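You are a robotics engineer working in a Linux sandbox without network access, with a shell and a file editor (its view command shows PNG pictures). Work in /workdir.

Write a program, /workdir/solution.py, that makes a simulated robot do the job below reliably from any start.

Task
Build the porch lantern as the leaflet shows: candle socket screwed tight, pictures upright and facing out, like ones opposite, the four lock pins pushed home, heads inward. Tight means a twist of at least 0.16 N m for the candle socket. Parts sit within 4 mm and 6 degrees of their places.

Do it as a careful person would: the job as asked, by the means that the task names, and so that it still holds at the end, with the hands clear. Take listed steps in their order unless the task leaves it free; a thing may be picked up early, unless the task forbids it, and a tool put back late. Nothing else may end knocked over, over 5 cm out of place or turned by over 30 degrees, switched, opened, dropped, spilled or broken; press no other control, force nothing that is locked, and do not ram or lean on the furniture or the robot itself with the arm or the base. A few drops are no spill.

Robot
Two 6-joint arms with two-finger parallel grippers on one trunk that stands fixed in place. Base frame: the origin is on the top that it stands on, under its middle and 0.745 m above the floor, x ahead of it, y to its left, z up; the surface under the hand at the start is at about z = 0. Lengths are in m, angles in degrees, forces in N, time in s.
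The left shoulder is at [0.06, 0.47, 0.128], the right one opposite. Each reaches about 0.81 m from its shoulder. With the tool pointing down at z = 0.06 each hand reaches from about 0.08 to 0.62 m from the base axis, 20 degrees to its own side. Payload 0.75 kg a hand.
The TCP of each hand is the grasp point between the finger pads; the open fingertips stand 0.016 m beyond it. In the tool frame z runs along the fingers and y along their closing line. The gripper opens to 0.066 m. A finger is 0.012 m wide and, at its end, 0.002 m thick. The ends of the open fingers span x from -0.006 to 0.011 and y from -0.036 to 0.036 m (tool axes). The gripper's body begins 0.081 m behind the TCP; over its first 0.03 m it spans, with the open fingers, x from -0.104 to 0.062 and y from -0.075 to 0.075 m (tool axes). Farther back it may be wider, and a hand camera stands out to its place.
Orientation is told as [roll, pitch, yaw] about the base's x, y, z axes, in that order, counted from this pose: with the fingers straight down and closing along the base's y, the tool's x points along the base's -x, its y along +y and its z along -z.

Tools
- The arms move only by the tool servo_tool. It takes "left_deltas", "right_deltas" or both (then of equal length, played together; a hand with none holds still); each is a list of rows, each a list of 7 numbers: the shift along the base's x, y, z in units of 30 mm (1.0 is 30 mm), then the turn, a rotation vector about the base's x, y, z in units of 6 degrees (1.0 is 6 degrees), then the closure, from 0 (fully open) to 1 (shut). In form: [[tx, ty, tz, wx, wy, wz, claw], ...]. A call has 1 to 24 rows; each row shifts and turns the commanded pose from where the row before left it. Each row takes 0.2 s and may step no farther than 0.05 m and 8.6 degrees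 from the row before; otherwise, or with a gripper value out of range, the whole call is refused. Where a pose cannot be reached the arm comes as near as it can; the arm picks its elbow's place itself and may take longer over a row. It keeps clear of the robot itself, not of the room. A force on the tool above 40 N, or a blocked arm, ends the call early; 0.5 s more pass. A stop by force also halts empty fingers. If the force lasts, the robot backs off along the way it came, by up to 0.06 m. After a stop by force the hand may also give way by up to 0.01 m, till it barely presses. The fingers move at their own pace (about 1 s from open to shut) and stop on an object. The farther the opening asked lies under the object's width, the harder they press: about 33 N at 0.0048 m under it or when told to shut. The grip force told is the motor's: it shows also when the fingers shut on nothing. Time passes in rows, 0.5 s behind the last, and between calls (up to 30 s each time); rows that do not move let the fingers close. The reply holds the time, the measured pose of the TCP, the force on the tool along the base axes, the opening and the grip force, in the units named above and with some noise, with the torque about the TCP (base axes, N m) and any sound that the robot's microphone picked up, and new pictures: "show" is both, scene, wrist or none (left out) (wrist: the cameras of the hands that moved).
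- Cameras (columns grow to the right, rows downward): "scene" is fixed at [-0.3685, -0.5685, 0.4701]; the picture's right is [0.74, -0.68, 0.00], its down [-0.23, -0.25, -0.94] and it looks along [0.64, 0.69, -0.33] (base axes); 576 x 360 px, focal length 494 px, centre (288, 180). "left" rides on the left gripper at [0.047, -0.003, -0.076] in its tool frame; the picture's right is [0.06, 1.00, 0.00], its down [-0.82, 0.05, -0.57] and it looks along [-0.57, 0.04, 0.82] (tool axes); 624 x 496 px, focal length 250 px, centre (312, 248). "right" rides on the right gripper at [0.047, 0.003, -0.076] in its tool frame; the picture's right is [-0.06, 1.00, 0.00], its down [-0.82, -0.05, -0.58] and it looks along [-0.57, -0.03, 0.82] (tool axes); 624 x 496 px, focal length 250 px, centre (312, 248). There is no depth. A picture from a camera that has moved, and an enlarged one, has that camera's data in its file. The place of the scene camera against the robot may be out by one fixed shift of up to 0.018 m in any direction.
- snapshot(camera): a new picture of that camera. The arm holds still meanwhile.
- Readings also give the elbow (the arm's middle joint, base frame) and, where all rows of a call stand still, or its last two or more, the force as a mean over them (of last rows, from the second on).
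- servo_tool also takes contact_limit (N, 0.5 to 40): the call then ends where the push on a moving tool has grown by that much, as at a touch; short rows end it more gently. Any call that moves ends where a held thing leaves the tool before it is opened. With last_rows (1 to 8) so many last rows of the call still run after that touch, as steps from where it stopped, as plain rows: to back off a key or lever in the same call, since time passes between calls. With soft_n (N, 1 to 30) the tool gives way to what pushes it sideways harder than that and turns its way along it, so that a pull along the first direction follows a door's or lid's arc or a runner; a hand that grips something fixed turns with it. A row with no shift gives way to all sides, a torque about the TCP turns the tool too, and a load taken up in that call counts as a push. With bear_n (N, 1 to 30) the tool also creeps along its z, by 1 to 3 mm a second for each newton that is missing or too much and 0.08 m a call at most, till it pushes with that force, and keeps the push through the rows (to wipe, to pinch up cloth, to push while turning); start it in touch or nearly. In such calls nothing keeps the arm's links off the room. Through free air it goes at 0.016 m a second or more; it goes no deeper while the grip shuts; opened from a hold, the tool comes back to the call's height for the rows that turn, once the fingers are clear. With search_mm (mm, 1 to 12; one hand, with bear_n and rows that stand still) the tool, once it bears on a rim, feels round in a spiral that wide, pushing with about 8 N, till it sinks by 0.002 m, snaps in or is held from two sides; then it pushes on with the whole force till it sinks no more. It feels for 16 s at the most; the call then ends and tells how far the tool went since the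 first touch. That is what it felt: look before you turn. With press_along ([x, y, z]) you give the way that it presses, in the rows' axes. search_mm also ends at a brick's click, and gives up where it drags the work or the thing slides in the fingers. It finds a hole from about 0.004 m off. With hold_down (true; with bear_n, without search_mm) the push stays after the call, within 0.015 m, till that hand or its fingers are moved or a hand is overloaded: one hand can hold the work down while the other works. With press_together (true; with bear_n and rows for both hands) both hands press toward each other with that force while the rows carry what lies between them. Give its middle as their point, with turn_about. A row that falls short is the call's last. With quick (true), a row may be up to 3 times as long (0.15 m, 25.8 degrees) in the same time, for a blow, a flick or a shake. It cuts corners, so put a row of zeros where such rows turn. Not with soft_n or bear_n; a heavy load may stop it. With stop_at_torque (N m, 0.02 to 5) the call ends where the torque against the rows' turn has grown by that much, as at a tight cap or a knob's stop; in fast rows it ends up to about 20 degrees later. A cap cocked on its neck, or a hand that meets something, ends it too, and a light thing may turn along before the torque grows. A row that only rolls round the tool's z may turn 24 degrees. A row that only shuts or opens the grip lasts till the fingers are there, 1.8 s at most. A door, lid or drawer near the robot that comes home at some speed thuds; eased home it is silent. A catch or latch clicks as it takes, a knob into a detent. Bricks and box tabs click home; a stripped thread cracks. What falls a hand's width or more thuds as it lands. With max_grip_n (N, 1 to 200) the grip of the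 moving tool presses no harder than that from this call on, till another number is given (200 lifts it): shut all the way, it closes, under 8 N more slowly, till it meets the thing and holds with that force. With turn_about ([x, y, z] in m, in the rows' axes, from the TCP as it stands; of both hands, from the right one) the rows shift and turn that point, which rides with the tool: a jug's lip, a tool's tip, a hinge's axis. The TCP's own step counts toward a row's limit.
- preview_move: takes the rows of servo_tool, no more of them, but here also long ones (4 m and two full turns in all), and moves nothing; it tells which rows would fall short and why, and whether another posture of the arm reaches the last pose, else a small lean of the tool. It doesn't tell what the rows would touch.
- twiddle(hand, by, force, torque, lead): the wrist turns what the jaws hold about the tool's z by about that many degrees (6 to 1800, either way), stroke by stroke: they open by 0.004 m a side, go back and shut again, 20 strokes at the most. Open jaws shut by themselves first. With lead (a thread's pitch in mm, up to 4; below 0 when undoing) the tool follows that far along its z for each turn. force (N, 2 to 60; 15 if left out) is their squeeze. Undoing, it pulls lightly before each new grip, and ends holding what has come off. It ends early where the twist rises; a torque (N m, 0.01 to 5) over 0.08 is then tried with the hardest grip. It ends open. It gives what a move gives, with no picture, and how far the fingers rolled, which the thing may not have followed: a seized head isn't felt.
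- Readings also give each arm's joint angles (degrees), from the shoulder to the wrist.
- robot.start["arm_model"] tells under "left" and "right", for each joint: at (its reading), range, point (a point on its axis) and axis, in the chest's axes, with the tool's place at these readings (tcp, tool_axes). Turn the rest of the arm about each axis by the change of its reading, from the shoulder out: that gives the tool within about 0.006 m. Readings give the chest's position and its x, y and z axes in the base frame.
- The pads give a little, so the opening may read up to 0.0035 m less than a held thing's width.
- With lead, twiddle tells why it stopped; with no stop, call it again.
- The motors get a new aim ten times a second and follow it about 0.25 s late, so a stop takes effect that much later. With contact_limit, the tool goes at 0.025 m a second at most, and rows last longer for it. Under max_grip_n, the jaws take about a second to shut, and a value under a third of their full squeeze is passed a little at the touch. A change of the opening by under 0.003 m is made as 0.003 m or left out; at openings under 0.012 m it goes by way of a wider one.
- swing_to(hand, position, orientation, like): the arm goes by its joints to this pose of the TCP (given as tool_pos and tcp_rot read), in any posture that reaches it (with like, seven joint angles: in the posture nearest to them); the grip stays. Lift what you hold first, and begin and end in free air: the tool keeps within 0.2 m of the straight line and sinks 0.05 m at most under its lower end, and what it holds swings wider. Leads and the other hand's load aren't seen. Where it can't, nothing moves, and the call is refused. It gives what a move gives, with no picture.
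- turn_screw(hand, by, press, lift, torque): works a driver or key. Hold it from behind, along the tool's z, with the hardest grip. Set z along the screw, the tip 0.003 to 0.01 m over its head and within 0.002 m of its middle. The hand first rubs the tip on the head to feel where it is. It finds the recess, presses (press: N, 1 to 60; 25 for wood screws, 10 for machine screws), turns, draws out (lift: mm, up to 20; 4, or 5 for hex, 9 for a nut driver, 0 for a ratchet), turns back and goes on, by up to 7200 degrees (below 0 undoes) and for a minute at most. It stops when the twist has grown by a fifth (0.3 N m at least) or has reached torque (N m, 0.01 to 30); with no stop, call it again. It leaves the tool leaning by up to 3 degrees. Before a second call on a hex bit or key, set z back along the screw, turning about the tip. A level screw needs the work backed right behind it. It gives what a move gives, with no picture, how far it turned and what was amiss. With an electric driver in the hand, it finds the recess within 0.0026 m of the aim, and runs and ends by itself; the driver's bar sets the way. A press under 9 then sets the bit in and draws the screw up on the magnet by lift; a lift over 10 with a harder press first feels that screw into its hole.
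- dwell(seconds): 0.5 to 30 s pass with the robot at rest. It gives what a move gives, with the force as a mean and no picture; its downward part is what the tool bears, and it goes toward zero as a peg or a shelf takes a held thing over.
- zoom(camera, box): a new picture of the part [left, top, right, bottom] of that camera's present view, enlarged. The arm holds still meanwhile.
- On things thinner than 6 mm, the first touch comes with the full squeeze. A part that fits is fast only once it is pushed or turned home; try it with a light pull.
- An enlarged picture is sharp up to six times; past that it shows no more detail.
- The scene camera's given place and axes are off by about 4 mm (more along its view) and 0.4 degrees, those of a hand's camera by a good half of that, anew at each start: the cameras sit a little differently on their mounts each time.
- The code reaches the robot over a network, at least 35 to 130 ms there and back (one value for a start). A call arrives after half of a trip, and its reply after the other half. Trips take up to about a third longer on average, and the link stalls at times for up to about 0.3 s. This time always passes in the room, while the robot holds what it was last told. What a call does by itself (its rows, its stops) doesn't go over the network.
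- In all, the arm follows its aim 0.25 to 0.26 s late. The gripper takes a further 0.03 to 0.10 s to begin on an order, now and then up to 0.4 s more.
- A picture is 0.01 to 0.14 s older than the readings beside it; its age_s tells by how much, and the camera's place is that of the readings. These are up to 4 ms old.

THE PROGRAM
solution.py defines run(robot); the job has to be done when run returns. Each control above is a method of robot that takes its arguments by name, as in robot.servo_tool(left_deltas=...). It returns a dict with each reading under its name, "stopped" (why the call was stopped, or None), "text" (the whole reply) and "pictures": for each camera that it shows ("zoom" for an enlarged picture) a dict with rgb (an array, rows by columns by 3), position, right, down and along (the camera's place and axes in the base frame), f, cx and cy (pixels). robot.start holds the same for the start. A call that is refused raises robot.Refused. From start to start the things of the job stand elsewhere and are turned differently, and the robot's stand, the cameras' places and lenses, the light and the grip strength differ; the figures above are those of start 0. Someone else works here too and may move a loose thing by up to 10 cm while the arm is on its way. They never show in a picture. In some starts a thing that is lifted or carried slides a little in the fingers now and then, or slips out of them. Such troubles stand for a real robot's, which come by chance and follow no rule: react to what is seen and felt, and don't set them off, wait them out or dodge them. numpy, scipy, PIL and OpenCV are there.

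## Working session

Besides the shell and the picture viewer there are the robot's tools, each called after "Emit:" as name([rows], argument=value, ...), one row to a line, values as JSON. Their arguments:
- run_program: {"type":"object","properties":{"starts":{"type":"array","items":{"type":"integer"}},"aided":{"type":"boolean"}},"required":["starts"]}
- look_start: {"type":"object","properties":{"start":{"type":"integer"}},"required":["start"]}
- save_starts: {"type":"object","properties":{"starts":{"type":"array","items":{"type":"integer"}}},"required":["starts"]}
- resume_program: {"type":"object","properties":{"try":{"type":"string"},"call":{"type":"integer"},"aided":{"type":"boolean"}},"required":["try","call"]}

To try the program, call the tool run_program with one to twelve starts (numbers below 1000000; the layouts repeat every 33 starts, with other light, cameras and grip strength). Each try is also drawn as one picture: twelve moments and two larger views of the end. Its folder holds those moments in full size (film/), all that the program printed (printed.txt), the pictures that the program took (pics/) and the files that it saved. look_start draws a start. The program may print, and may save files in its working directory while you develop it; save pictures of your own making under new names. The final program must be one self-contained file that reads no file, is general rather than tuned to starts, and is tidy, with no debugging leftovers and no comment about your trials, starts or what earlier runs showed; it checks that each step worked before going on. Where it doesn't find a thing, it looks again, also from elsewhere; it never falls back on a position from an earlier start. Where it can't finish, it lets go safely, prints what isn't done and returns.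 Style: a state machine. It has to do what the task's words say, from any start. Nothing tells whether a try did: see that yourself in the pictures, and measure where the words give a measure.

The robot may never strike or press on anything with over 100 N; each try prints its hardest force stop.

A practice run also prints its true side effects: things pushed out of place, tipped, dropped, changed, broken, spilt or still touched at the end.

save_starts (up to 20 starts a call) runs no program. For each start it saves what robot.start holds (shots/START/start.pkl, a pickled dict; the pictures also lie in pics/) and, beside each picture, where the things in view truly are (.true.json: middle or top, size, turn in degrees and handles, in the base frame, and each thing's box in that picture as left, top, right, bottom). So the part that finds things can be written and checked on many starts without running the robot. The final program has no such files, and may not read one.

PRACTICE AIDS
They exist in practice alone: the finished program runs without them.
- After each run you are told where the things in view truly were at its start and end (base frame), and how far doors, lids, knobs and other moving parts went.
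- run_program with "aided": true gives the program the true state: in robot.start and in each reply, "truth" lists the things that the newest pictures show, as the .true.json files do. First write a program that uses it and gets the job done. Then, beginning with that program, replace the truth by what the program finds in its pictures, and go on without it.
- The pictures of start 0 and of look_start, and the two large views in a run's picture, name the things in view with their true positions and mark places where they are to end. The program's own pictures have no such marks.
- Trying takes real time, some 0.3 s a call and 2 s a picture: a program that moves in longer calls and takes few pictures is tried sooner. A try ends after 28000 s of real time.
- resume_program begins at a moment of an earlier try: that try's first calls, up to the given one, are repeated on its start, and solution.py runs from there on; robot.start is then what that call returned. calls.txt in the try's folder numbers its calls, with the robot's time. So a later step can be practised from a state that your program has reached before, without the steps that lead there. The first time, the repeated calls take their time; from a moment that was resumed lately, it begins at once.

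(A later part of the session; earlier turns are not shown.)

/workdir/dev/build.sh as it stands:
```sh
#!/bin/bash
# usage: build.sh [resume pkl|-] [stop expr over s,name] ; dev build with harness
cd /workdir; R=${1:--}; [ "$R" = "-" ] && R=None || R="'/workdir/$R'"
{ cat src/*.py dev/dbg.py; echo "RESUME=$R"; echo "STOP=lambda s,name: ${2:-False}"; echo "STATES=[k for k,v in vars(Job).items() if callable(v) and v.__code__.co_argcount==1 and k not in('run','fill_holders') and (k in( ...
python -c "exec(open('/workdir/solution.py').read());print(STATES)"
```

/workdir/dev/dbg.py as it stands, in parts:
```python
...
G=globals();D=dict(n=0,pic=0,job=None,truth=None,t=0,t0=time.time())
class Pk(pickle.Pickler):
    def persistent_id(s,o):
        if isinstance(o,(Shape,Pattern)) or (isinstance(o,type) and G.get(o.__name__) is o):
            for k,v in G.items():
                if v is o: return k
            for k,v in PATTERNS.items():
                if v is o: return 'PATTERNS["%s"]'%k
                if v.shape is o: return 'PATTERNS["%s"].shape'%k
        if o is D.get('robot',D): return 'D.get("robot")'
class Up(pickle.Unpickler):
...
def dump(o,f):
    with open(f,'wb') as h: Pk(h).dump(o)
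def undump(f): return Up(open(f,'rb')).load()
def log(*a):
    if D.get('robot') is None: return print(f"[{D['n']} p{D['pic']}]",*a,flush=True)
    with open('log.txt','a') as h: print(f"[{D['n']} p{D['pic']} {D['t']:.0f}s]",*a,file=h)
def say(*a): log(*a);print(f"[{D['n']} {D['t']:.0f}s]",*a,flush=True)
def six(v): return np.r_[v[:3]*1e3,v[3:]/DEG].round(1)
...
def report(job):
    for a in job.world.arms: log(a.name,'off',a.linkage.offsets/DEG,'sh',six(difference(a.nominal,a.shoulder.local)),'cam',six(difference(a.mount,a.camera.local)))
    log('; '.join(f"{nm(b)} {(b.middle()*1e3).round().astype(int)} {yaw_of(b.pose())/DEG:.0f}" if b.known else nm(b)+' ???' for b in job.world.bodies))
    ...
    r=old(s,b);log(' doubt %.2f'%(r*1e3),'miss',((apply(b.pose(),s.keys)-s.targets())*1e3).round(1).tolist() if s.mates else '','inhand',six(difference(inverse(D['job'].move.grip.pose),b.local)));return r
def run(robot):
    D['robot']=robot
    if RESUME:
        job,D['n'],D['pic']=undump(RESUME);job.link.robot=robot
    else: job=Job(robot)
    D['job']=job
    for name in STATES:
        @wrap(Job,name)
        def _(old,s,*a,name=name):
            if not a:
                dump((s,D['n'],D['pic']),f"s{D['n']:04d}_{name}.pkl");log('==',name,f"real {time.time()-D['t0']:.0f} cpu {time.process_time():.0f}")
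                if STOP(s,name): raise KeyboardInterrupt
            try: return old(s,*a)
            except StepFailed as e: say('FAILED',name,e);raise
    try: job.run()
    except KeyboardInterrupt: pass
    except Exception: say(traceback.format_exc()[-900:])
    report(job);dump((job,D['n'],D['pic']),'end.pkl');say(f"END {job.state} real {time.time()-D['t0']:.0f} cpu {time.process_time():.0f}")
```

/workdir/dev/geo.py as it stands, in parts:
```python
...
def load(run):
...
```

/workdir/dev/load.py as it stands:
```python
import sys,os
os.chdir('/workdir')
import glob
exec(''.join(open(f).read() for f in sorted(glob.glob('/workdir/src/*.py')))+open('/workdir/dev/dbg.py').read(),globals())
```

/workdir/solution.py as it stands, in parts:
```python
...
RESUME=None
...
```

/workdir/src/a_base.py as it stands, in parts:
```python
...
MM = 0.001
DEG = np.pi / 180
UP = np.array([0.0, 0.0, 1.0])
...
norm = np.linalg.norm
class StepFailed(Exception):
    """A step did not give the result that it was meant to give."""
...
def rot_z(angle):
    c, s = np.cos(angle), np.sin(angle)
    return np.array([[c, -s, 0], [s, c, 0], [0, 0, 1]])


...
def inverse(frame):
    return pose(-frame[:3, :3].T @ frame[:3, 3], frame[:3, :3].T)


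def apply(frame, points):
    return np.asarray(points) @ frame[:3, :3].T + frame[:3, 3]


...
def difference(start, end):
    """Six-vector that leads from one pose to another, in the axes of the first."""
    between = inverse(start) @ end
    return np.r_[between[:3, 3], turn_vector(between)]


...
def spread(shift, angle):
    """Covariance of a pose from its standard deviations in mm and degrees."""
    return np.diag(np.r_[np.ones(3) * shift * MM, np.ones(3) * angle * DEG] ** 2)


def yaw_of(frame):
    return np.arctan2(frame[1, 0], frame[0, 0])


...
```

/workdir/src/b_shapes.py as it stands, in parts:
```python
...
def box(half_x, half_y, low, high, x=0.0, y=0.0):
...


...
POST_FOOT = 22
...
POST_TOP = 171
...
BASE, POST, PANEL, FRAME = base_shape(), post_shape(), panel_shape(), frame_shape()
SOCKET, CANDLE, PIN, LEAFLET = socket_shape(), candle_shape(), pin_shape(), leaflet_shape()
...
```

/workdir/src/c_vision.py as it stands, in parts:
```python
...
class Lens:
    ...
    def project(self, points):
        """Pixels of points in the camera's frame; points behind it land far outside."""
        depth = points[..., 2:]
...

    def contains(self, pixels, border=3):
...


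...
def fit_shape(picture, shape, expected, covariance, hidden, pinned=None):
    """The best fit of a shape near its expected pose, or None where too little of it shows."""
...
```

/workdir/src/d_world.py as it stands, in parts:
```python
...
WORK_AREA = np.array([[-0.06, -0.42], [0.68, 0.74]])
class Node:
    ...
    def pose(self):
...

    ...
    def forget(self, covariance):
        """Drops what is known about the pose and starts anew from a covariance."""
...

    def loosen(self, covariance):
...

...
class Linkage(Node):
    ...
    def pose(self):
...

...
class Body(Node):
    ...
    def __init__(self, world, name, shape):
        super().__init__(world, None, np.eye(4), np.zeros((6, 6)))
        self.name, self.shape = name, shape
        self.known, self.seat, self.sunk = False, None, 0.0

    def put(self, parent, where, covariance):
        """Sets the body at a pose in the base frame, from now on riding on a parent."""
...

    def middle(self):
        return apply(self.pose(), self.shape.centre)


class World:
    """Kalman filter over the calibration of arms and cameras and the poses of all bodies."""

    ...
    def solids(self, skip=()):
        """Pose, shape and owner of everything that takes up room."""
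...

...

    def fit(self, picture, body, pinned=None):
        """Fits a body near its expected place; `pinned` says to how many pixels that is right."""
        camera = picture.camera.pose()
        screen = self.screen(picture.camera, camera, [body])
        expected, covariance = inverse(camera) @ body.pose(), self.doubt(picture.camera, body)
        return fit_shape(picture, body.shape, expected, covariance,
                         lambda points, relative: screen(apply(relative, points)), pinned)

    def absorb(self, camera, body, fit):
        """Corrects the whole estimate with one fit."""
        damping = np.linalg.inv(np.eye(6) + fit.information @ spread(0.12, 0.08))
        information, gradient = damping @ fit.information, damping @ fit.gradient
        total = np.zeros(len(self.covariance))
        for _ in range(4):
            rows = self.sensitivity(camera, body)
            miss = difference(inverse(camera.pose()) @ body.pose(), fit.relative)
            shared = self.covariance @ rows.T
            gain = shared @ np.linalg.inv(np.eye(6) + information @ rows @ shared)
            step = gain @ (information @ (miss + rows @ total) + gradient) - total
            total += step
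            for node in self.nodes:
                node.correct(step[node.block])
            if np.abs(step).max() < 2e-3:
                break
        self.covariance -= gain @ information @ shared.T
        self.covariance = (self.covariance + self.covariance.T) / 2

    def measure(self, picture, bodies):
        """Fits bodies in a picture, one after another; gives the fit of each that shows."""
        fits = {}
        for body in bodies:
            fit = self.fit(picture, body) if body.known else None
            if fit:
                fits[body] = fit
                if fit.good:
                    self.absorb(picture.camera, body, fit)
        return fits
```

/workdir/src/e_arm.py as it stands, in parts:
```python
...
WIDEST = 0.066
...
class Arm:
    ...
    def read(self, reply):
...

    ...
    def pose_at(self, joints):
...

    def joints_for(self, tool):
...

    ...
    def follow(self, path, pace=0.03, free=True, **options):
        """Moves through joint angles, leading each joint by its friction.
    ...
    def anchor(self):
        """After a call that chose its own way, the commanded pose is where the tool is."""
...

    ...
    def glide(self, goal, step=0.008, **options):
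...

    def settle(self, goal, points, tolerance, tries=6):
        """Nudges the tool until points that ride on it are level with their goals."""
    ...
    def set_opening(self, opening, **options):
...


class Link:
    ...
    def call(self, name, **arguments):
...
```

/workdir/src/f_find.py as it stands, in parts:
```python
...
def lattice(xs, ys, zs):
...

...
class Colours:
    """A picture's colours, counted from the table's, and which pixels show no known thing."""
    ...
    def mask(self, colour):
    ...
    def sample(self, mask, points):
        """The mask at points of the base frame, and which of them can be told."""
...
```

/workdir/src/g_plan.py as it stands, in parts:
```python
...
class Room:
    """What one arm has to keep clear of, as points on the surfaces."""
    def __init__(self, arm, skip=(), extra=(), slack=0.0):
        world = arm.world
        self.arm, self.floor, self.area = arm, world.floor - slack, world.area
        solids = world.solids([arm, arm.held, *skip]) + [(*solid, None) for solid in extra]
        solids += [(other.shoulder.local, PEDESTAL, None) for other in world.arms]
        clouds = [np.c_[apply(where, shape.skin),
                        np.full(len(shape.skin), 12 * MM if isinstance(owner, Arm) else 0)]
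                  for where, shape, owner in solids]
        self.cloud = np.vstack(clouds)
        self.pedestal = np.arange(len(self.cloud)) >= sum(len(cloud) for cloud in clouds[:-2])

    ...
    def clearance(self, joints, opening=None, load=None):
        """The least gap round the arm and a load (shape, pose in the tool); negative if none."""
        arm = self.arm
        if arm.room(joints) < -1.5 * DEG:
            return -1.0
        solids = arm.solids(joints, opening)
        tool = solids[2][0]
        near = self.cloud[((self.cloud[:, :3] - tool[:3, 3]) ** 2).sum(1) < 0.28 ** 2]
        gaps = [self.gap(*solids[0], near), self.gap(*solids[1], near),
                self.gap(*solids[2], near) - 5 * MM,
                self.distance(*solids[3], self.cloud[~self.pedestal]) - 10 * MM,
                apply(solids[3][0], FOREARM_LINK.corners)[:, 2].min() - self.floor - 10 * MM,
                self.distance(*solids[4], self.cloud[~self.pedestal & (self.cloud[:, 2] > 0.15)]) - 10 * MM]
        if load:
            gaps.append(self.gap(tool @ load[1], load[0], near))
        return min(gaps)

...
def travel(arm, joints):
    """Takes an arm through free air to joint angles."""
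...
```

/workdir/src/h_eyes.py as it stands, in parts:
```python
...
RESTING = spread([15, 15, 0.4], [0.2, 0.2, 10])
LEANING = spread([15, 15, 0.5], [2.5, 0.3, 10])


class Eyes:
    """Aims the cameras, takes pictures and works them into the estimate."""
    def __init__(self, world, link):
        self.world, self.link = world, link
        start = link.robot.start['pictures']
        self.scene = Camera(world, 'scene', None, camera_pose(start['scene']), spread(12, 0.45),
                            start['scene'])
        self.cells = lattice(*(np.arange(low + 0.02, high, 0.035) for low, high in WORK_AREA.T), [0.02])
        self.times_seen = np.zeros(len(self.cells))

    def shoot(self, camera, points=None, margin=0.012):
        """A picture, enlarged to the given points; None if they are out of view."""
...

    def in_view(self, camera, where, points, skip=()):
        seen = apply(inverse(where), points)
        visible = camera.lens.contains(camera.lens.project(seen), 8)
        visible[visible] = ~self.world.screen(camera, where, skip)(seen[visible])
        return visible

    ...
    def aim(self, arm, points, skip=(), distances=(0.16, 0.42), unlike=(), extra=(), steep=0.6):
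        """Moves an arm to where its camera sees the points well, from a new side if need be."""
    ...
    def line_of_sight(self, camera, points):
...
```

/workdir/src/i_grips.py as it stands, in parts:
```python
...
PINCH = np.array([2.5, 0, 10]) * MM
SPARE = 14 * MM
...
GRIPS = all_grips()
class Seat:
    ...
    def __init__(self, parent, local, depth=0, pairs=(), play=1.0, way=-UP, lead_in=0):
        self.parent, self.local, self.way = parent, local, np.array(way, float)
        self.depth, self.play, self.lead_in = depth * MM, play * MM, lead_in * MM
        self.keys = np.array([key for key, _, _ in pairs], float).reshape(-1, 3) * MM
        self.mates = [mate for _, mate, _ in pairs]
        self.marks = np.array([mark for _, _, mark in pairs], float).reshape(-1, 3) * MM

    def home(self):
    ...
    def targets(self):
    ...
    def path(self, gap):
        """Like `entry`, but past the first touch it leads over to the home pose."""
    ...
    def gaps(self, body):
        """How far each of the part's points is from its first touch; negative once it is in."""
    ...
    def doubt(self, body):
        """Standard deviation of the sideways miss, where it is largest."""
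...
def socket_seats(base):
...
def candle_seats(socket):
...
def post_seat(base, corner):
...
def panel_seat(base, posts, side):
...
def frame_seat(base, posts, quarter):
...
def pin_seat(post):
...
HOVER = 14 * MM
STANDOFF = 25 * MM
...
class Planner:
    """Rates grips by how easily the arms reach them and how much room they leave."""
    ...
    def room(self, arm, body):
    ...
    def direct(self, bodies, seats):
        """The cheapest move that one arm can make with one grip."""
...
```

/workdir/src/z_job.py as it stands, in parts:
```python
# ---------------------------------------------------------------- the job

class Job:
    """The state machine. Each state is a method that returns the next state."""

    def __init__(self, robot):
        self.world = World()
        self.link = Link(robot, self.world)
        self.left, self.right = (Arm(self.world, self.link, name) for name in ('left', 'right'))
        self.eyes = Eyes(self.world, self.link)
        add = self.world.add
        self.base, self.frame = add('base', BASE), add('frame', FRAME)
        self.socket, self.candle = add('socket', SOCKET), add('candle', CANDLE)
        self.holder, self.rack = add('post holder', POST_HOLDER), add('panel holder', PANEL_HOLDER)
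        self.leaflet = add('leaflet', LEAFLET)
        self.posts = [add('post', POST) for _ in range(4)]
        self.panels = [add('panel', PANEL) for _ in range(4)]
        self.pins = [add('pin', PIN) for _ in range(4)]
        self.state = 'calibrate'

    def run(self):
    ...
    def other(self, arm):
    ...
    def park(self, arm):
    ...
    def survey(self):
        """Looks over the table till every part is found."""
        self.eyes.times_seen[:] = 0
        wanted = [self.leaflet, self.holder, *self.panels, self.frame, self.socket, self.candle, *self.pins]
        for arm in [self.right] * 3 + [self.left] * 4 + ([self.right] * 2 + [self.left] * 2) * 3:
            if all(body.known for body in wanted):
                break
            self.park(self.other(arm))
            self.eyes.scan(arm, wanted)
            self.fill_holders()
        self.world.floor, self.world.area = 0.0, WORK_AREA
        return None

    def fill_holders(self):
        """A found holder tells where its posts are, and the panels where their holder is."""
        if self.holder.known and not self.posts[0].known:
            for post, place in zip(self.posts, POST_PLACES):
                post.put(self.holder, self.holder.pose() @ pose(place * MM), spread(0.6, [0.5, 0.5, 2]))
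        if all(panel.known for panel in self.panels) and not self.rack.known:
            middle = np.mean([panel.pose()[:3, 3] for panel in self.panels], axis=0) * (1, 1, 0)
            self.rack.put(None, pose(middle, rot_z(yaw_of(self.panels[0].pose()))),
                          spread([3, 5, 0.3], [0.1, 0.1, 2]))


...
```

View /workdir/dev/a.png

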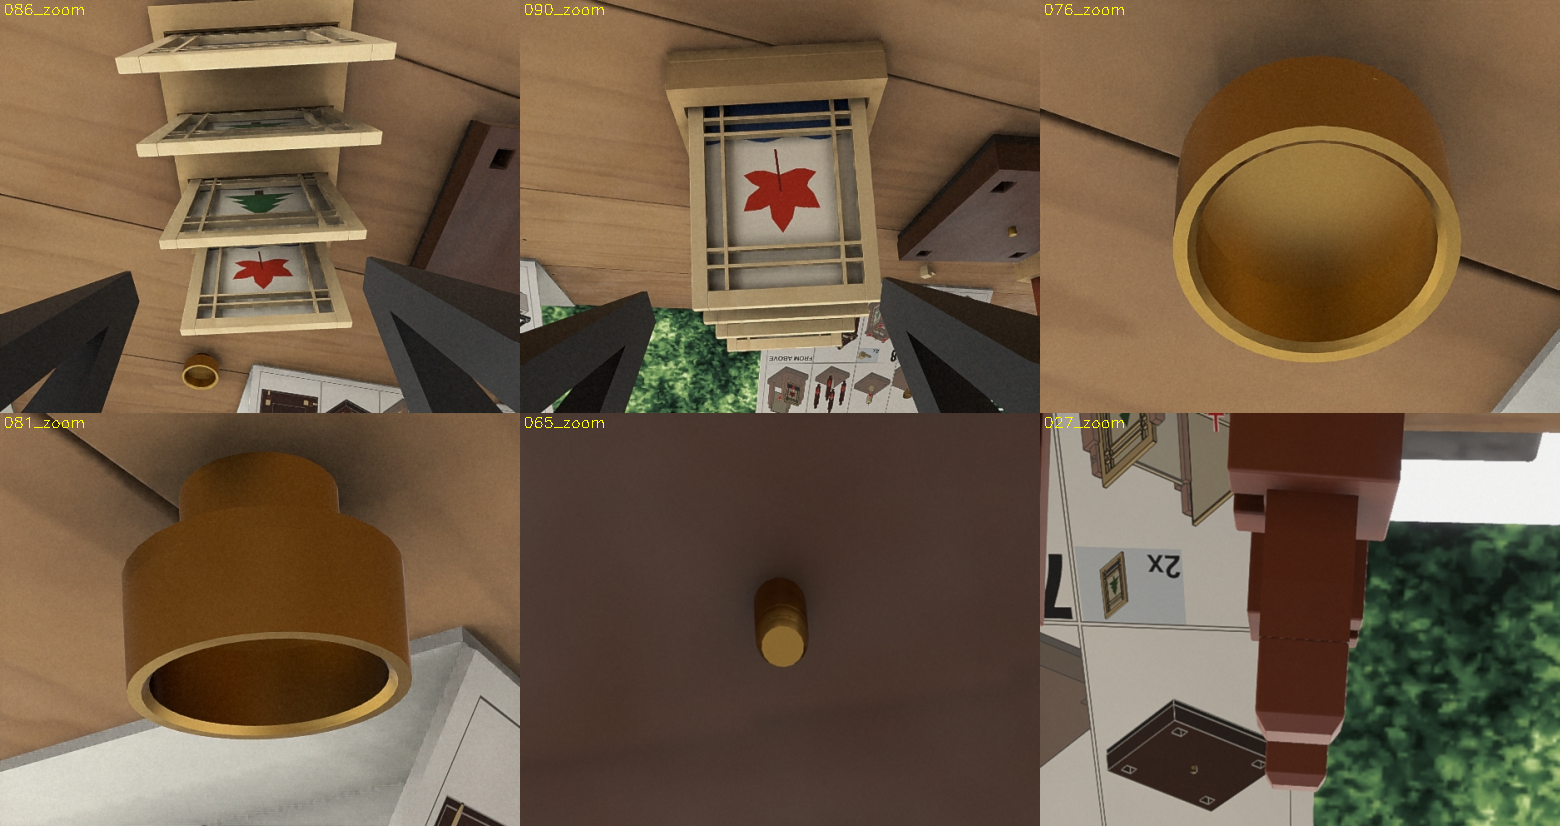

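```bash
cd /workdir; python - <<'E'
p='src/d_world.py';s=open(p).read()
s=s.replace('''        self.known, self.seat, self.sunk = False, None, 0.0
''','''        self.known, self.seat, self.sunk = False, None, 0.0
        self.kind, self.votes = None, np.zeros(4)
''')
s=s.replace('''    def middle(self):
        return apply(self.pose(), self.shape.centre)
''','''    def middle(self):
        return apply(self.pose(), self.shape.centre)

    def corners(self):
        return apply(self.pose(), self.shape.corners)
''')
a=s.index('    def fit(self, picture, body');b=s.index('    def absorb')
s=s[:a]+'''    def fit(self, picture, body, pinned=None, slack=0):
        """Fits a body near its expected place; `pinned` says to how many pixels that is right."""
        camera = picture.camera.pose()
        screen = self.screen(picture.camera, camera, [body])
        expected, covariance = inverse(camera) @ body.pose(), self.doubt(picture.camera, body)
        return fit_shape(picture, body.shape, expected, covariance + slack,
                         lambda points, relative: screen(apply(relative, points)), pinned)

'''+s[b:]
a=s.index('    def measure(self')
s=s[:a]+'''    def measure(self, picture, bodies, slacks):
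        """Fits bodies in a picture, one after another; gives the fit of each that shows.

        A body with a slack may have shifted by so much unnoticed.
        """
        fits = {}
        for body in bodies:
            fit = self.fit(picture, body) if body.known else None
            if fit and body in slacks and (fit.support < 0.75 or fit.surprise > 4):
                wide = self.fit(picture, body, slack=slacks[body])
                if wide and wide.good and wide.count > 25 and wide.merit > max(fit.merit + 0.1, 0.5):
                    body.loosen(slacks[body])
                    fit = wide
            if fit:
                fits[body] = fit
                if fit.good:
                    self.absorb(picture.camera, body, fit)
        return fits
'''
open(p,'w').write(s)

p='src/h_eyes.py';s=open(p).read()
s=s.replace('''LEANING = spread([15, 15, 0.5], [2.5, 0.3, 10])
''','''LEANING = spread([15, 15, 0.5], [2.5, 0.3, 10])
SHOVED = spread([5, 5, 0.1], [0.1, 0.1, 3])
SHIFTED = spread(5, 5)
''')
a=s.index('    def measure(self');b=s.index('    def in_view')
s=s[:a]+'''    def measure(self, picture, watched=()):
        """Fits the known bodies in a picture, the large and steady ones first."""
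        bodies = sorted((body for body in self.world.bodies if body.shape is not LEAFLET), key=lambda body: (
            body.shape is not BASE, body not in watched, -body.shape.radius))
        slacks = {body: SHOVED if body.shape is BASE else SHIFTED
                  for body in bodies if body in watched or body.shape is BASE}
        return self.world.measure(picture, bodies, slacks)

    def look(self, camera, watched, points=None, margin=0.012):
        """Measures what shows in a picture of some bodies; gives those that are where they seem."""
        points = np.vstack([body.corners() for body in watched]) if points is None else points
        self.picture = self.shoot(camera, points, margin)
        fits = self.measure(self.picture, watched) if self.picture else {}
        return [body for body, fit in fits.items() if fit.good]

    def orient(self, post):
        """Lets the last picture vote on which way a post's grooves and hole face; True if that is new."""
        local = post.local
        for quarter in range(4):
            post.local = local @ pose(rotation=rot_z(quarter * np.pi / 2))
            fit = self.world.fit(self.picture, post, 1.0)
            post.votes[quarter] += (fit.matches - 0.5).sum() if fit else 0
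        best = int(post.votes.argmax())
        post.local, post.votes = local @ pose(rotation=rot_z(best * np.pi / 2)), np.roll(post.votes, -best)
        if best:
            post.forget(spread(0.6, [0.5, 0.5, 2]))
        return best != 0

    def identify(self, panel):
        """Tells from the last picture which tree a panel shows, and on which side."""
        camera, colours = self.picture.camera, Colours(self.world, self.picture)
        for half_turn in (np.eye(4), pose(rotation=rot_z(np.pi))):
            points = apply(panel.pose() @ half_turn, MOTIF)
            points = points[self.in_view(camera, camera.pose(), points, lens=self.picture)]
            counts = {kind: colours.sample(colours.mask(kind), points)[0].sum() for kind in ('maple', 'pine')}
            kind = max(counts, key=counts.get)
            if counts[kind] > max(12, 0.15 * len(points), 4 * min(counts.values())):
                panel.put(panel.parent, panel.pose() @ half_turn, spread(1, [1, 0.3, 1]))
                panel.kind = kind
                return

'''+s[b:]
s=s.replace('''    def in_view(self, camera, where, points, skip=()):
        seen = apply(inverse(where), points)
        visible = camera.lens.contains(camera.lens.project(seen), 8)''','''    def in_view(self, camera, where, points, skip=(), lens=None):
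        seen, lens = apply(inverse(where), points), lens or camera.lens
        visible = lens.contains(lens.project(seen), 8)''')
s=s.replace('''        self.times_seen = np.zeros(len(self.cells))
''','''        self.times_seen = np.zeros(len(self.cells))
        self.picture = None
''')
s=s.replace("SHIFTED = spread(5, 5)\n","SHIFTED = spread(5, 5)\nMOTIF = lattice(np.arange(-24, 25, 3), [-3.2], np.arange(45, 100, 3)) * MM\n")
open(p,'w').write(s)

p='src/i_grips.py';s=open(p).read()
s=s.replace('''        self.parent, self.local, self.way = parent, local, np.array(way, float)
''','''        self.parent, self.local, self.way, self.body = parent, local, np.array(way, float), None
''')
open(p,'w').write(s)

p='src/z_job.py';s=open(p).read()
s=s.replace('''# ---------------------------------------------------------------- the job
''','''# ---------------------------------------------------------------- the job

IN_HAND = spread(1.2, 2)
PLAYS = {SOCKET: spread([0.3, 0.3, 1.5], 0.5), CANDLE: spread([0.5, 0.5, 2], [0.7, 0.7, 5]),
         POST: spread(0.3, [0.5, 0.5, 1.5]), PANEL: spread(0.6, 0.5), FRAME: spread(0.8, 0.4),
         PIN: spread([2, 0.4, 0.4], 3)}

''')
s=s.replace('''        self.state = 'calibrate'
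''','''        self.post_seats = [post_seat(self.base, corner) for corner in range(4)]
        self.panel_seats, self.frame_seats, self.pin_seats = [], [], []
        self.state, self.move = 'calibrate', None
''')
s=s.replace('''        self.world.floor, self.world.area = 0.0, WORK_AREA
        return None
''','''        self.world.floor, self.world.area = 0.0, WORK_AREA
        return 'choose'
''')
s=s.replace('''spread(0.6, [0.5, 0.5, 2]))
        if all(panel''','''spread(0.6, [0.5, 0.5, 2]))
                post.sunk = POST_FOOT * MM
        if all(panel''')
a=s.index('def run(robot)')
s=s[:a].rstrip('\n')+'''
            for panel in self.panels:
                panel.put(self.rack, panel.pose(), spread(1, [1, 0.3, 1]))
                panel.sunk = 18 * MM

    def next_step(self):
        """The parts and the seats of the first step of the leaflet that is not done."""
        steps = [(lambda: [self.socket], lambda: socket_seats(self.base)),
                 (lambda: [self.candle], lambda: candle_seats(self.socket)),
                 (lambda: self.posts, lambda: self.post_seats),
                 (lambda: self.panels_of('maple'), lambda: self.panel_seats[::2]),
                 (lambda: self.panels_of('pine'), lambda: self.panel_seats[1::2]),
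                 (lambda: [self.frame], lambda: self.frame_seats),
                 (lambda: self.pins, lambda: self.pin_seats)]
        for parts, seats in steps:
            bodies = [body for body in parts() if not body.seat]
            if bodies:
                return bodies, [seat for seat in seats() if not seat.body]
        return [], []

    def panels_of(self, kind):
        return [panel for panel in self.panels if panel.kind in (kind, None)]

    def choose(self):
        """Settles which part comes next, and with which hand and grip."""
        bodies, seats = self.next_step()
        if not bodies:
            return None
        if bodies[0].shape is POST and not all(post.votes.any() for post in bodies):
            return 'study_posts'
        if bodies[0].shape is PANEL and not (self.panel_seats and all(panel.kind for panel in bodies)):
            return 'study_panels'
        _, self.move = Planner(self.world).best(bodies, seats)
        if not self.move:
            raise StepFailed(f'no grip brings the {bodies[0].name} to its place')
        return 'approach'

    def nearest_arm(self, body):
        return min(self.world.arms, key=lambda arm: norm(arm.nominal[:3, 3] - body.middle()))

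    def study_posts(self):
        """Looks at the posts' heads from three sides for their grooves and holes."""
        posts, arm, lines = [post for post in self.posts if not post.seat], self.nearest_arm(self.holder), []
        self.park(self.other(arm))
        for _ in range(3):
            heads = np.vstack([apply(post.pose(), box(12, 12, 110, POST_TOP) * MM) for post in posts])
            self.eyes.aim(arm, heads, posts, (0.16, 0.26), lines, steep=0.65)
            self.eyes.look(arm.camera, [self.holder], heads)
            for post in posts:
                self.eyes.orient(post)
            lines.append(self.eyes.line_of_sight(arm.camera, heads))
        return 'choose'

    def study_panels(self):
        """Reads the panels' pictures, and settles their sides by the way the frame is best put on."""
        for attempt in range(10):
            unread = [panel for panel in self.panels if not panel.kind]
            if not unread:
                break
            panel = max(unread, key=lambda body: norm(body.middle()[:2]))
            facing = np.sign(panel.pose()[:3, 1] @ panel.middle()) * (-1 if attempt % 3 == 2 else 1)
            motif, arm = apply(panel.pose(), MOTIF[::7] * (1, facing, 1)), self.nearest_arm(panel)
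            self.park(self.other(arm))
            self.eyes.aim(arm, motif, distances=(0.2, 0.32), steep=0.85)
            self.eyes.look(arm.camera, [self.rack, *unread])
            for panel in unread:
                self.eyes.identify(panel)
        if sorted(str(panel.kind) for panel in self.panels) != ['maple', 'maple', 'pine', 'pine']:
            raise StepFailed('the pictures on the panels were not made out')
        posts, planner = [seat.body for seat in self.post_seats], Planner(self.world)
        quarter = min((0, 1), key=lambda first: planner.direct(
            [self.frame], [frame_seat(self.base, posts, first + half) for half in (0, 2)])[0])
        self.frame_seats = [frame_seat(self.base, posts, quarter + half) for half in (0, 2)]
        self.panel_seats = [panel_seat(self.base, posts, (quarter + side) % 4) for side in range(4)]
        self.pin_seats = [pin_seat(post) for post in posts]
        return 'choose'

    def approach(self):
        """Brings the open hand to the part, and looks at it twice on the way."""
        body, arm, grip = self.move.body, self.move.arm, self.move.grip
        if not body.parent or body.parent is not self.other(arm).tool:
            self.park(self.other(arm))
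        arm.set_opening(min(grip.width + SPARE, WIDEST))
        for back in (70 * MM, STANDOFF):
            before = body.pose()
            joints = arm.joints_for(before @ grip.pose @ pose(-UP * back))
            if back > STANDOFF and Room(arm).clearance(joints) < 10 * MM:
                continue
            travel(arm, joints)
            if body not in self.eyes.look(arm.camera, [body], margin=0.025):
                raise StepFailed(f'the {body.name} is not where it was')
            if body.shape is POST and self.eyes.orient(body) or norm(difference(before, body.pose())[:3]) > 12 * MM:
                return 'choose'
        return 'grasp'

    def grasp(self):
        """Closes the fingers on the part and draws it out."""
        body, arm, grip = self.move.body, self.move.arm, self.move.grip
        goal = body.pose() @ grip.pose
        near = goal @ pose(-UP * 18 * MM)
        arm.settle(near, apply(near, [PINCH]), 1.2 * MM, 3)
        arm.glide(goal, pace=0.01)
        arm.settle(goal, apply(goal, [PINCH]), 0.9 * MM, 3)
        arm.set_opening(0)
        if abs(arm.opening + 1.2 * MM - grip.width) > 2.2 * MM:
            arm.set_opening(min(grip.width + SPARE, WIDEST))
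            arm.glide(goal @ pose(-UP * STANDOFF), pace=0.01)
            raise StepFailed(f'the fingers did not close on the {body.name}')
        body.put(arm.tool, body.pose(), IN_HAND)
        arm.held = body
        self.eyes.look(arm.camera, [body])
        axis = body.pose()[:3, 2] if body.sunk else UP
        arm.glide(pose(axis * (body.sunk + HOVER)) @ arm.pose(), 0.004, pace=0.008, free=False)
        body.sunk = 0.0
        body.loosen(spread(0.5, 1))
        self.eyes.look(arm.camera, [body])
        return 'carry'

    def tool_goal(self, gap):
        """The tool's pose that brings the held part to a gap before its first touch."""
        return self.move.seat.path(gap) @ inverse(self.move.body.local)

    def carry(self):
        """Takes the part to just before its seat."""
        arm, seat = self.move.arm, self.move.seat
        travel(arm, arm.joints_for(self.tool_goal(seat.lead_in + HOVER / 2 + 4 * MM)))
        self.move.body.loosen(spread(0.3, 0.5))
        return 'align'

    def sight(self, cameras):
        """Measures the held part against its mates, as a whole and where they are to meet."""
        body, seat = self.move.body, self.move.seat
        pairs = np.stack([apply(body.pose(), seat.keys), seat.targets()], axis=1)
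        for camera in cameras:
            self.eyes.look(camera, [body, *seat.mates], np.vstack([body.corners(), *pairs]), 0.02)
            for pair in pairs:
                if seat.doubt(body) > 0.3 * seat.play:
                    self.eyes.look(camera, [body, *seat.mates], pair, 0.02)

    def align(self):
        """Lines the part up with its seat, by its own hand's camera and from the side."""
        body, arm, seat = self.move.body, self.move.arm, self.move.seat
        if not seat.mates:
            return 'insert'
        self.sight([arm.camera, self.eyes.scene])
        lines = [self.eyes.line_of_sight(arm.camera, seat.targets())]
        for _ in range(2):
            if seat.doubt(body) > 0.45 * seat.play:
                observer = self.other(arm)
                points = np.vstack([apply(body.pose(), seat.keys), seat.targets()])
                points = np.vstack([points + offset for offset in box(8, 8, -4, 12) * MM])
                future = arm.solids(arm.joints_for(self.tool_goal(-seat.depth)))
                self.eyes.aim(observer, points, unlike=lines, extra=future, steep=0.4)
                self.sight([observer.camera])
                lines.append(self.eyes.line_of_sight(observer.camera, points))
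        return 'insert'

    def settle_at(self, gap, tolerance):
        goal = self.tool_goal(gap)
        return self.move.arm.settle(goal, apply(goal @ self.move.body.local, self.move.seat.keys), tolerance, 8)

    def insert(self):
        """Brings the part into its seat, and feels whether it goes in."""
        body, arm, seat = self.move.body, self.move.arm, self.move.seat
        if seat.lead_in:
            self.settle_at(seat.lead_in + 4 * MM, 1.2 * MM)
        if seat.mates:
            arm.glide(self.tool_goal(5 * MM), 0.004, pace=0.008)
            self.sight([arm.camera])
            self.settle_at(3 * MM, 0.6 * seat.play)
            reach = min(seat.depth - self.move.short, 8 * MM)
            arm.glide(self.tool_goal(-reach), 0.002, pace=0.004, free=False)
            seat.doubt(body)
            if seat.gaps(body).max() > -min(reach / 2, 2.5 * MM) and body.shape is not SOCKET:
                arm.glide(self.tool_goal(6 * MM), 0.004, pace=0.008, free=False)
                raise StepFailed(f'the {body.name} did not go in')
        if body.shape is SOCKET and seat.parent:
            return 'tighten'
        beyond = pose(seat.way * (-self.move.short if self.move.short else 3 * MM))
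        arm.glide(seat.home() @ beyond @ inverse(body.local), 0.004, pace=0.008, free=False)
        return 'release'

    def tighten(self):
        return None

    def release(self):
        """Lets go and draws the hand back."""
        body, arm, seat = self.move.body, self.move.arm, self.move.seat
        arm.follow([arm.joints], free=False)
        where = body.pose()
        arm.set_opening(min(self.move.grip.width + 8 * MM, WIDEST))
        arm.held = None
        if seat.parent:
            body.put(seat.parent, where if body.shape is PIN else seat.home(), PLAYS[body.shape])
            body.seat, seat.body = seat, body
            self.base.loosen(spread([1, 1, 0.05], [0.05, 0.05, 0.6]))
        else:
            body.put(None, where, spread(1, 2))
        arm.glide(arm.pose() @ pose(-UP * STANDOFF), 0.004, pace=0.008)
        return 'verify'

    def verify(self):
        """Checks that the part sits where it should."""
        body, arm = self.move.body, self.move.arm
        self.eyes.look(arm.camera, [body, self.base])
        self.eyes.look(self.eyes.scene, [body, self.base])
        return 'choose'


def run(robot):
    Job(robot).run()
'''
open(p,'w').write(s)

p='dev/dbg.py';s=open(p).read()
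s=s.replace("    with open(f,'wb') as h: Pk(h).dump(o)","    with open(f,'wb') as h: Pk(h).dump(o)")
s=s.replace("        if o is D.get('robot',D)","        if isinstance(o,Picture): return 'None'\n        if isinstance(o,Grip):\n            for sh,gs in GRIPS.items():\n                if o in gs: return 'GRIPS[%s][%d]'%(s.persistent_id(sh),gs.index(o))\n        if o is D.get('robot',D)")
s=s.replace("job,D['n'],D['pic']=undump(RESUME);job.link.robot=robot","job,D['n'],D['pic']=undump(RESUME);job.link.robot=robot;upgrade(job)")
s=s.replace("def run(robot):",'''def upgrade(job):
    if not hasattr(job,'post_seats'):
        job.post_seats=[post_seat(job.base,c) for c in range(4)];job.panel_seats,job.frame_seats,job.pin_seats=[],[],[];job.state='choose'
        for b in job.world.bodies: b.kind,b.votes=None,np.zeros(4);b.seat=None;b.sunk={'post':.022,'panel':.018}.get(b.name,0)
        for p in job.panels: p.put(job.rack,p.pose(),spread(1,[1,.3,1]))
    for k,v in vars(Job(job.link.robot)).items():
        if not hasattr(job,k) and not isinstance(v,(Body,Arm)): setattr(job,k,v)
def run(robot):''')
open(p,'w').write(s)
E
cat > dev/extra.py <<'E'
def brief(r): return ' | '.join(l for l in r['text'].split('\n') if not any(w in l for w in('joint angles','elbow','chest')))
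def tighten(s):
    arm=s.move.arm
    s.eyes.look(arm.camera,[s.socket,s.base]);s.eyes.look(s.eyes.scene,[s.socket,s.base]);s.move.seat.doubt(s.socket)
    for k in range(3):
        z=arm.pose()[2,3]
        r=s.link.call('twiddle',hand=arm.name,by=720,force=15,torque=0.2,lead=1.25);say(brief(r),'dz',(arm.pose()[2,3]-z)*1e3);arm.anchor()
        s.socket.put(s.base,s.socket.pose(),spread(2,2))
        s.eyes.look(arm.camera,[s.socket,s.base]);s.eyes.look(s.eyes.scene,[s.socket,s.base]);say(six(difference(np.eye(4),s.socket.local))[:3],yaw_of(s.base.pose())/DEG)
    return None
Job.tighten=tighten
E
dev/build.sh runs/018_start0/end.pkl; tail -3 runs/018_start0/calls.txt; python -c "
exec(open('dev/load.py').read());j,n,p=undump('runs/018_start0/end.pkl');print(n,p);report(j)"
```

```text
['calibrate', 'survey', 'choose', 'study_posts', 'study_panels', 'approach', 'grasp', 'carry', 'align', 'insert', 'tighten', 'release', 'verify']
212 457.8 s servo_tool
213 459.4 s servo_tool
214 460.1 s servo_tool
214 94
[0 p0] left off [ 0.49  0.26 -0.6  -1.89 -0.68 -4.8 ] sh [ 0.6  4.3  2.6  0.   0.3 -0. ] cam [-0.8 -0.   0.5 -0.1 -0.1 -0.1]
[0 p0] right off [-1.95 -0.31 -0.19  6.65 -1.31  2.1 ] sh [ 1.4 -5.8  1.5  0.3  0.4 -0. ] cam [ 2.3 -3.  -2.5  0.1  0.2  0.1]
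[0 p0] base [330  31  21] 8; frame [383 453  22] 135; socket [ 570 -223   14] 1; candle [219 186  37] 2; postholder [410 254  16] -7; panelholder [ 319 -217   13] 106; leaflet [639  51 133] -0; post0 [375 225 107] -7; post1 [439 218 106] -9; post2 [447 282 105] -8; post3 [381 290 105] -5; panel0 [ 386 -196   77] 107; panel1 [ 294 -223   78] 107; panel2 [ 337 -210   77] 107; panel3 [ 260 -236   78] 107; pin0 [142 -42   8] 71; pin1 [155 310   8] 58; pin2 [285 214   7] 112; pin3 [504  77   8] 64
```

Emit:
resume_program(try="018_start0", call=214)

```text
start 0: the program crashed; ended at 460 s after 0 calls; force stops 0; side effects: none; picture: runs/019_start0/film.png
truly, at the start (base frame, m): lantern base middle [0.323, 0.031, 0.021], turned -172.0 degrees; battery candle middle [0.212, 0.184, 0.037], turned -67.0 degrees; grooved post middle [0.375, 0.288, 0.105], turned -97.0 degrees; grooved post middle [0.439, 0.279, 0.105], turned -7.0 degrees; lock pin middle [0.278, 0.213, 0.008], turned -67.0 degrees; grooved post middle [0.367, 0.223, 0.105], turned -97.0 degrees; lock pin middle [0.135, -0.042, 0.008], turned -109.0 degrees; grooved post middle [0.431, 0.215, 0.105], turned -7.0 degrees; lock pin middle [0.498, 0.079, 0.008], turned -117.0 degrees; maple panel middle [0.253, -0.234, 0.078], turned -73.0 degrees; pine panel middle [0.288, -0.223, 0.078], turned -73.0 degrees; maple panel middle [0.379, -0.196, 0.078], turned -73.0 degrees; pine panel middle [0.33, -0.211, 0.078], turned -73.0 degrees; lantern frame middle [0.376, 0.449, 0.022], turned 135.0 degrees; candle socket middle [0.563, -0.222, 0.015], turned 157.0 degrees; panel holder middle [0.313, -0.216, 0.013], turned -73.0 degrees
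truly, at the end (base frame, m): lantern base middle [0.323, 0.031, 0.021], turned -172.0 degrees; battery candle middle [0.212, 0.184, 0.037], turned -67.0 degrees; grooved post middle [0.375, 0.288, 0.105], turned -97.0 degrees; grooved post middle [0.439, 0.279, 0.105], turned -7.0 degrees; lock pin middle [0.278, 0.213, 0.008], turned -67.0 degrees; grooved post middle [0.367, 0.223, 0.105], turned -97.0 degrees; lock pin middle [0.135, -0.042, 0.008], turned -109.0 degrees; grooved post middle [0.431, 0.215, 0.105], turned -7.0 degrees; lock pin middle [0.498, 0.079, 0.008], turned -117.0 degrees; maple panel middle [0.253, -0.234, 0.078], turned -73.0 degrees; pine panel middle [0.288, -0.223, 0.078], turned -73.0 degrees; maple panel middle [0.379, -0.196, 0.078], turned -73.0 degrees; pine panel middle [0.33, -0.211, 0.078], turned -73.0 degrees; lantern frame middle [0.376, 0.449, 0.022], turned 135.0 degrees; candle socket middle [0.563, -0.222, 0.015], turned 157.0 degrees; post holder middle [0.403, 0.251, 0.016], turned -97.0 degrees
Traceback (most recent call last):
  File "solution.py", line 2122, in run
    job,D['n'],D['pic']=undump(RESUME);job.link.robot=robot;upgrade(job)
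                                                            ~~~~~~~^^^^^
  File "solution.py", line 2117, in upgrade
    for k,v in vars(Job(job.link.robot)).items():
                    ~~~^^^^^^^^^^^^^^^^
  File "solution.py", line 1751, in __init__
    self.left, self.right = (Arm(self.world, self.link, name) for name in ('left', 'right'))
    ^^^^^^^^^^^^^^^^^^^^^
  File "solution.py", line 1751, in <genexpr>
    self.left, self.right = (Arm(self.world, self.link, name) for name in ('left', 'right'))
                             ~~~^^^^^^^^^^^^^^^^^^^^^^^^^^^^^
  File "solution.py", line 785, in __init__
    self.mount = inverse(self.read_pose(start)) @ camera_pose(start['pictures'][name])
                                                              ~~~~~~~~~~~~~~~~~^^^^^^
KeyError: 'left'
```

```bash
cd /workdir; python - <<'E'
p='dev/dbg.py';s=open(p).read()
a=s.index("    for k,v in vars(Job(job.link");b=s.index("def run(robot)")
s=s[:a]+"    for k,v in G.get('DEFAULTS',{}).items():\n        if not hasattr(job,k): setattr(job,k,v)\n"+s[b:]
open(p,'w').write(s)
E
dev/build.sh runs/018_start0/end.pkl; python -m pyflakes solution.py 2>&1 | head -3
```

```text
['calibrate', 'survey', 'choose', 'study_posts', 'study_panels', 'approach', 'grasp', 'carry', 'align', 'insert', 'tighten', 'release', 'verify']
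python3.13: No module named pyflakes
```

Emit:
resume_program(try="018_start0", call=214)

```text
start 0: the program ran to its end; ended at 460 s after 0 calls; force stops 0; side effects: none; picture: runs/020_start0/film.png
truly, at the start (base frame, m): lantern base middle [0.323, 0.031, 0.021], turned -172.0 degrees; battery candle middle [0.212, 0.184, 0.037], turned -67.0 degrees; grooved post middle [0.375, 0.288, 0.105], turned -97.0 degrees; grooved post middle [0.439, 0.279, 0.105], turned -7.0 degrees; lock pin middle [0.278, 0.213, 0.008], turned -67.0 degrees; grooved post middle [0.367, 0.223, 0.105], turned -97.0 degrees; lock pin middle [0.135, -0.042, 0.008], turned -109.0 degrees; grooved post middle [0.431, 0.215, 0.105], turned -7.0 degrees; lock pin middle [0.498, 0.079, 0.008], turned -117.0 degrees; maple panel middle [0.253, -0.234, 0.078], turned -73.0 degrees; pine panel middle [0.288, -0.223, 0.078], turned -73.0 degrees; maple panel middle [0.379, -0.196, 0.078], turned -73.0 degrees; pine panel middle [0.33, -0.211, 0.078], turned -73.0 degrees; lantern frame middle [0.376, 0.449, 0.022], turned 135.0 degrees; candle socket middle [0.563, -0.222, 0.015], turned 157.0 degrees; panel holder middle [0.313, -0.216, 0.013], turned -73.0 degrees
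truly, at the end (base frame, m): lantern base middle [0.323, 0.031, 0.021], turned -172.0 degrees; battery candle middle [0.212, 0.184, 0.037], turned -67.0 degrees; grooved post middle [0.375, 0.288, 0.105], turned -97.0 degrees; grooved post middle [0.439, 0.279, 0.105], turned -7.0 degrees; lock pin middle [0.278, 0.213, 0.008], turned -67.0 degrees; grooved post middle [0.367, 0.223, 0.105], turned -97.0 degrees; lock pin middle [0.135, -0.042, 0.008], turned -109.0 degrees; grooved post middle [0.431, 0.215, 0.105], turned -7.0 degrees; lock pin middle [0.498, 0.079, 0.008], turned -117.0 degrees; maple panel middle [0.253, -0.234, 0.078], turned -73.0 degrees; pine panel middle [0.288, -0.223, 0.078], turned -73.0 degrees; maple panel middle [0.379, -0.196, 0.078], turned -73.0 degrees; pine panel middle [0.33, -0.211, 0.078], turned -73.0 degrees; lantern frame middle [0.376, 0.449, 0.022], turned 135.0 degrees; candle socket middle [0.563, -0.222, 0.015], turned 157.0 degrees; post holder middle [0.403, 0.251, 0.016], turned -97.0 degrees
[214 0s] FAILED approach no free way for the left arm
[214 0s]    ~~~~~~~^^
  File "solution.py", line 1767, in run
    self.state = getattr(self, self.state)()
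                 ~~~~~~~~~~~~~~~~~~~~~~~~~^^
  File "solution.py", line 2057, in <lambda>
    def deco(f): setattr(cls,name,lambda *a,**k: f(old,*a,**k))
                                                 ~^^^^^^^^^^^^
  File "solution.py", line 2131, in _
    try: return old(s,*a)
                ~~~^^^^^^
  File "solution.py", line 1895, in approach
    self.park(self.other(arm))
    ~~~~~~~~~^^^^^^^^^^^^^^^^^
  File "solution.py", line 1775, in park
    travel(arm, joints)
    ~~~~~~^^^^^^^^^^^^^
  File "solution.py", line 1205, in travel
    chain = [arm.joints] + Room(arm).route(joints)
                           ~~~~~~~~~~~~~~~^^^^^^^^
  File "solution.py", line 1174, in route
    raise StepFailed(f'no free way for the {arm.name} arm')
<run_path>.StepFailed: no free way for the left arm

[214 0s] END approach real 1 cpu 2
```

```bash
cd /workdir; cat > dev/t.py <<'E'
exec(open('dev/load.py').read())
j,n,p=undump('runs/020_start0/end.pkl')
for a in j.world.arms: print(a.name,a.joints/DEG,a.pose()[:3,3],a.room(a.joints)/DEG,Room(a).clearance(a.joints),Room(a).clearance(np.array([-25 * a.side, -42, 108, 0, 80, 0]) * DEG),a.pose_at(np.array([-25 * a.side, -42, 108, 0, 80, 0]) * DEG)[:3,3])
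print(j.world.floor,j.world.area,j.leaflet.pose())
E
python dev/t.py
```

```text
left [ -40.62   -2.58  175.11  152.54   81.17 -155.57] [0.32 0.38 0.12] -23.107756381052123 -1.0 0.025 [0.27 0.37 0.35]
right [ 24.15 -41.81 107.33   0.93  80.79  -0.77] [ 0.27 -0.37  0.36] 44.67241823174439 0.025 0.025 [ 0.27 -0.37  0.35]
0.0 [[-0.06 -0.42]
 [ 0.68  0.74]] [[ 1.    0.   -0.01  0.56]
 [-0.    1.    0.    0.05]
 [ 0.01 -0.    1.    0.  ]
 [ 0.    0.    0.    1.  ]]
```

```bash
cd /workdir; python - <<'E'
p='src/g_plan.py';s=open(p).read()
s=s.replace('''        self.arm, self.floor, self.area = arm, world.floor - slack, world.area
''','''        self.arm, self.floor, self.area = arm, world.floor - slack, world.area
        self.overreach = min(arm.room(arm.joints), 0) - 1.5 * DEG
''').replace("if arm.room(joints) < -1.5 * DEG:","if arm.room(joints) < self.overreach:")
open(p,'w').write(s)
p='dev/dbg.py';s=open(p).read()
s=s.replace("except Exception: say(traceback.format_exc()[-900:])","except Exception: log(traceback.format_exc());say(' '.join(l.strip() for l in traceback.format_exc().split('\\n') if '^' not in l and '~' not in l)[-400:])")
open(p,'w').write(s)
E
dev/build.sh runs/018_start3/end.pkl
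```

```text
['calibrate', 'survey', 'choose', 'study_posts', 'study_panels', 'approach', 'grasp', 'carry', 'align', 'insert', 'tighten', 'release', 'verify']
```

Emit:
resume_program(try="018_start3", call=76)

```text
start 3: the program ran to its end; ended at 311 s after 48 calls; force stops 0; side effects: la cup is still touched; picture: runs/021_start3/film.png
truly, at the start (base frame, m): lantern base middle [0.454, 0.06, 0.021], turned -40.0 degrees; battery candle middle [0.17, -0.096, 0.037], turned 78.0 degrees; grooved post middle [0.419, 0.368, 0.105], turned -86.0 degrees; lock pin middle [0.253, 0.249, 0.008], turned 77.0 degrees; grooved post middle [0.484, 0.373, 0.105], turned 4.0 degrees; lock pin middle [0.3, 0.126, 0.008], turned -146.0 degrees; grooved post middle [0.424, 0.303, 0.105], turned -86.0 degrees; lock pin middle [0.231, 0.339, 0.008], turned 157.0 degrees; grooved post middle [0.488, 0.308, 0.105], turned 4.0 degrees; maple panel middle [0.354, -0.145, 0.078], turned -108.0 degrees; pine panel middle [0.389, -0.156, 0.078], turned -108.0 degrees; maple panel middle [0.48, -0.185, 0.078], turned -108.0 degrees; pine panel middle [0.431, -0.169, 0.078], turned -108.0 degrees; lantern frame middle [0.407, 0.531, 0.022], turned 137.0 degrees; candle socket middle [0.261, -0.015, 0.015], turned -4.0 degrees; panel holder middle [0.413, -0.164, 0.013], turned -108.0 degrees
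truly, at the end (base frame, m): lantern base middle [0.454, 0.061, 0.021], turned -40.0 degrees; battery candle middle [0.17, -0.096, 0.037], turned 78.0 degrees; grooved post middle [0.419, 0.368, 0.105], turned -86.0 degrees; lock pin middle [0.253, 0.249, 0.008], turned 77.0 degrees; grooved post middle [0.484, 0.373, 0.105], turned 4.0 degrees; lock pin middle [0.3, 0.126, 0.008], turned -146.0 degrees; grooved post middle [0.424, 0.303, 0.105], turned -86.0 degrees; lock pin middle [0.231, 0.339, 0.008], turned 157.0 degrees; grooved post middle [0.488, 0.308, 0.105], turned 4.0 degrees; maple panel middle [0.354, -0.145, 0.078], turned -108.0 degrees; pine panel middle [0.389, -0.156, 0.078], turned -108.0 degrees; maple panel middle [0.48, -0.185, 0.078], turned -108.0 degrees; pine panel middle [0.431, -0.169, 0.078], turned -108.0 degrees; lantern frame middle [0.407, 0.531, 0.022], turned 137.0 degrees; candle socket middle [0.454, 0.061, 0.052], turned 120.0 degrees; panel holder middle [0.413, -0.164, 0.013], turned -108.0 degrees
[116 249s] time: 249.2 | left_tool_pos: [0.4552, 0.059, 0.0684] | left_tcp_rot: [-2.2, 0.9, 137.9] | left_wrist_force: [6.9, -5.8, -0.6] | left_ft_torque: [0.13, 0.14, 0.06] | left_grip_width: 0.0403 | left_gripper_force: 13.1 | right_tool_pos: [0.3656, -0.0034, 0.1061] | right_tcp_rot: [-41.5, -65.8, 61.3] | right_wrist_force: [0.3, 0.2, -0.8] | right_ft_torque: [-0.02, 0.02, 0.03] | right_grip_width: 0.0661 | right_gripper_force: 0.0 | fingers rolled: 265.0 | strokes: 5 | stopped: the arm has no room for the strokes dz -3.8121742303303257
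[118 249s] [ 0.1  0.4 37.2] 50.635964216220295
[119 279s] time: 279.3 | left_tool_pos: [0.4535, 0.0606, 0.0832] | left_tcp_rot: [-1.1, 1.5, -165.1] | left_wrist_force: [-9.0, 9.3, -5.1] | left_ft_torque: [-0.19, -0.19, 0.03] | left_grip_width: 0.0661 | left_gripper_force: 0.0 | right_tool_pos: [0.3657, -0.0034, 0.1067] | right_tcp_rot: [-41.5, -65.8, 61.3] | right_wrist_force: [0.2, -0.2, -0.5] | right_ft_torque: [-0.01, 0.02, 0.0] | right_grip_width: 0.0661 | right_gripper_force: 0.1 | stopped: the force on the tool changed by as much as was asked; the commanded pose is now the measured one | fingers rolled: 0.0 | strokes: 0 dz 14.856927240147117
[121 279s] [-0.   0.2 37.2] 50.639981365146824
[122 310s] time: 310.2 | left_tool_pos: [0.4547, 0.0597, 0.0796] | left_tcp_rot: [-2.3, 0.6, 137.9] | left_wrist_force: [7.2, -7.6, 1.9] | left_ft_torque: [0.06, 0.24, 0.02] | left_grip_width: 0.0401 | left_gripper_force: 13.5 | right_tool_pos: [0.3657, -0.0034, 0.1069] | right_tcp_rot: [-41.4, -65.9, 61.2] | right_wrist_force: [0.5, 0.0, -1.2] | right_ft_torque: [-0.02, 0.02, 0.03] | right_grip_width: 0.0661 | right_gripper_force: 0.1 | fingers rolled: 33.0 | strokes: 4 | stopped: the arm has no room for the strokes dz -3.8678685265775976
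[124 310s] [ 0.1  0.4 37.1] 50.64470452110426
[124 310s] END None real 373 cpu 6
```

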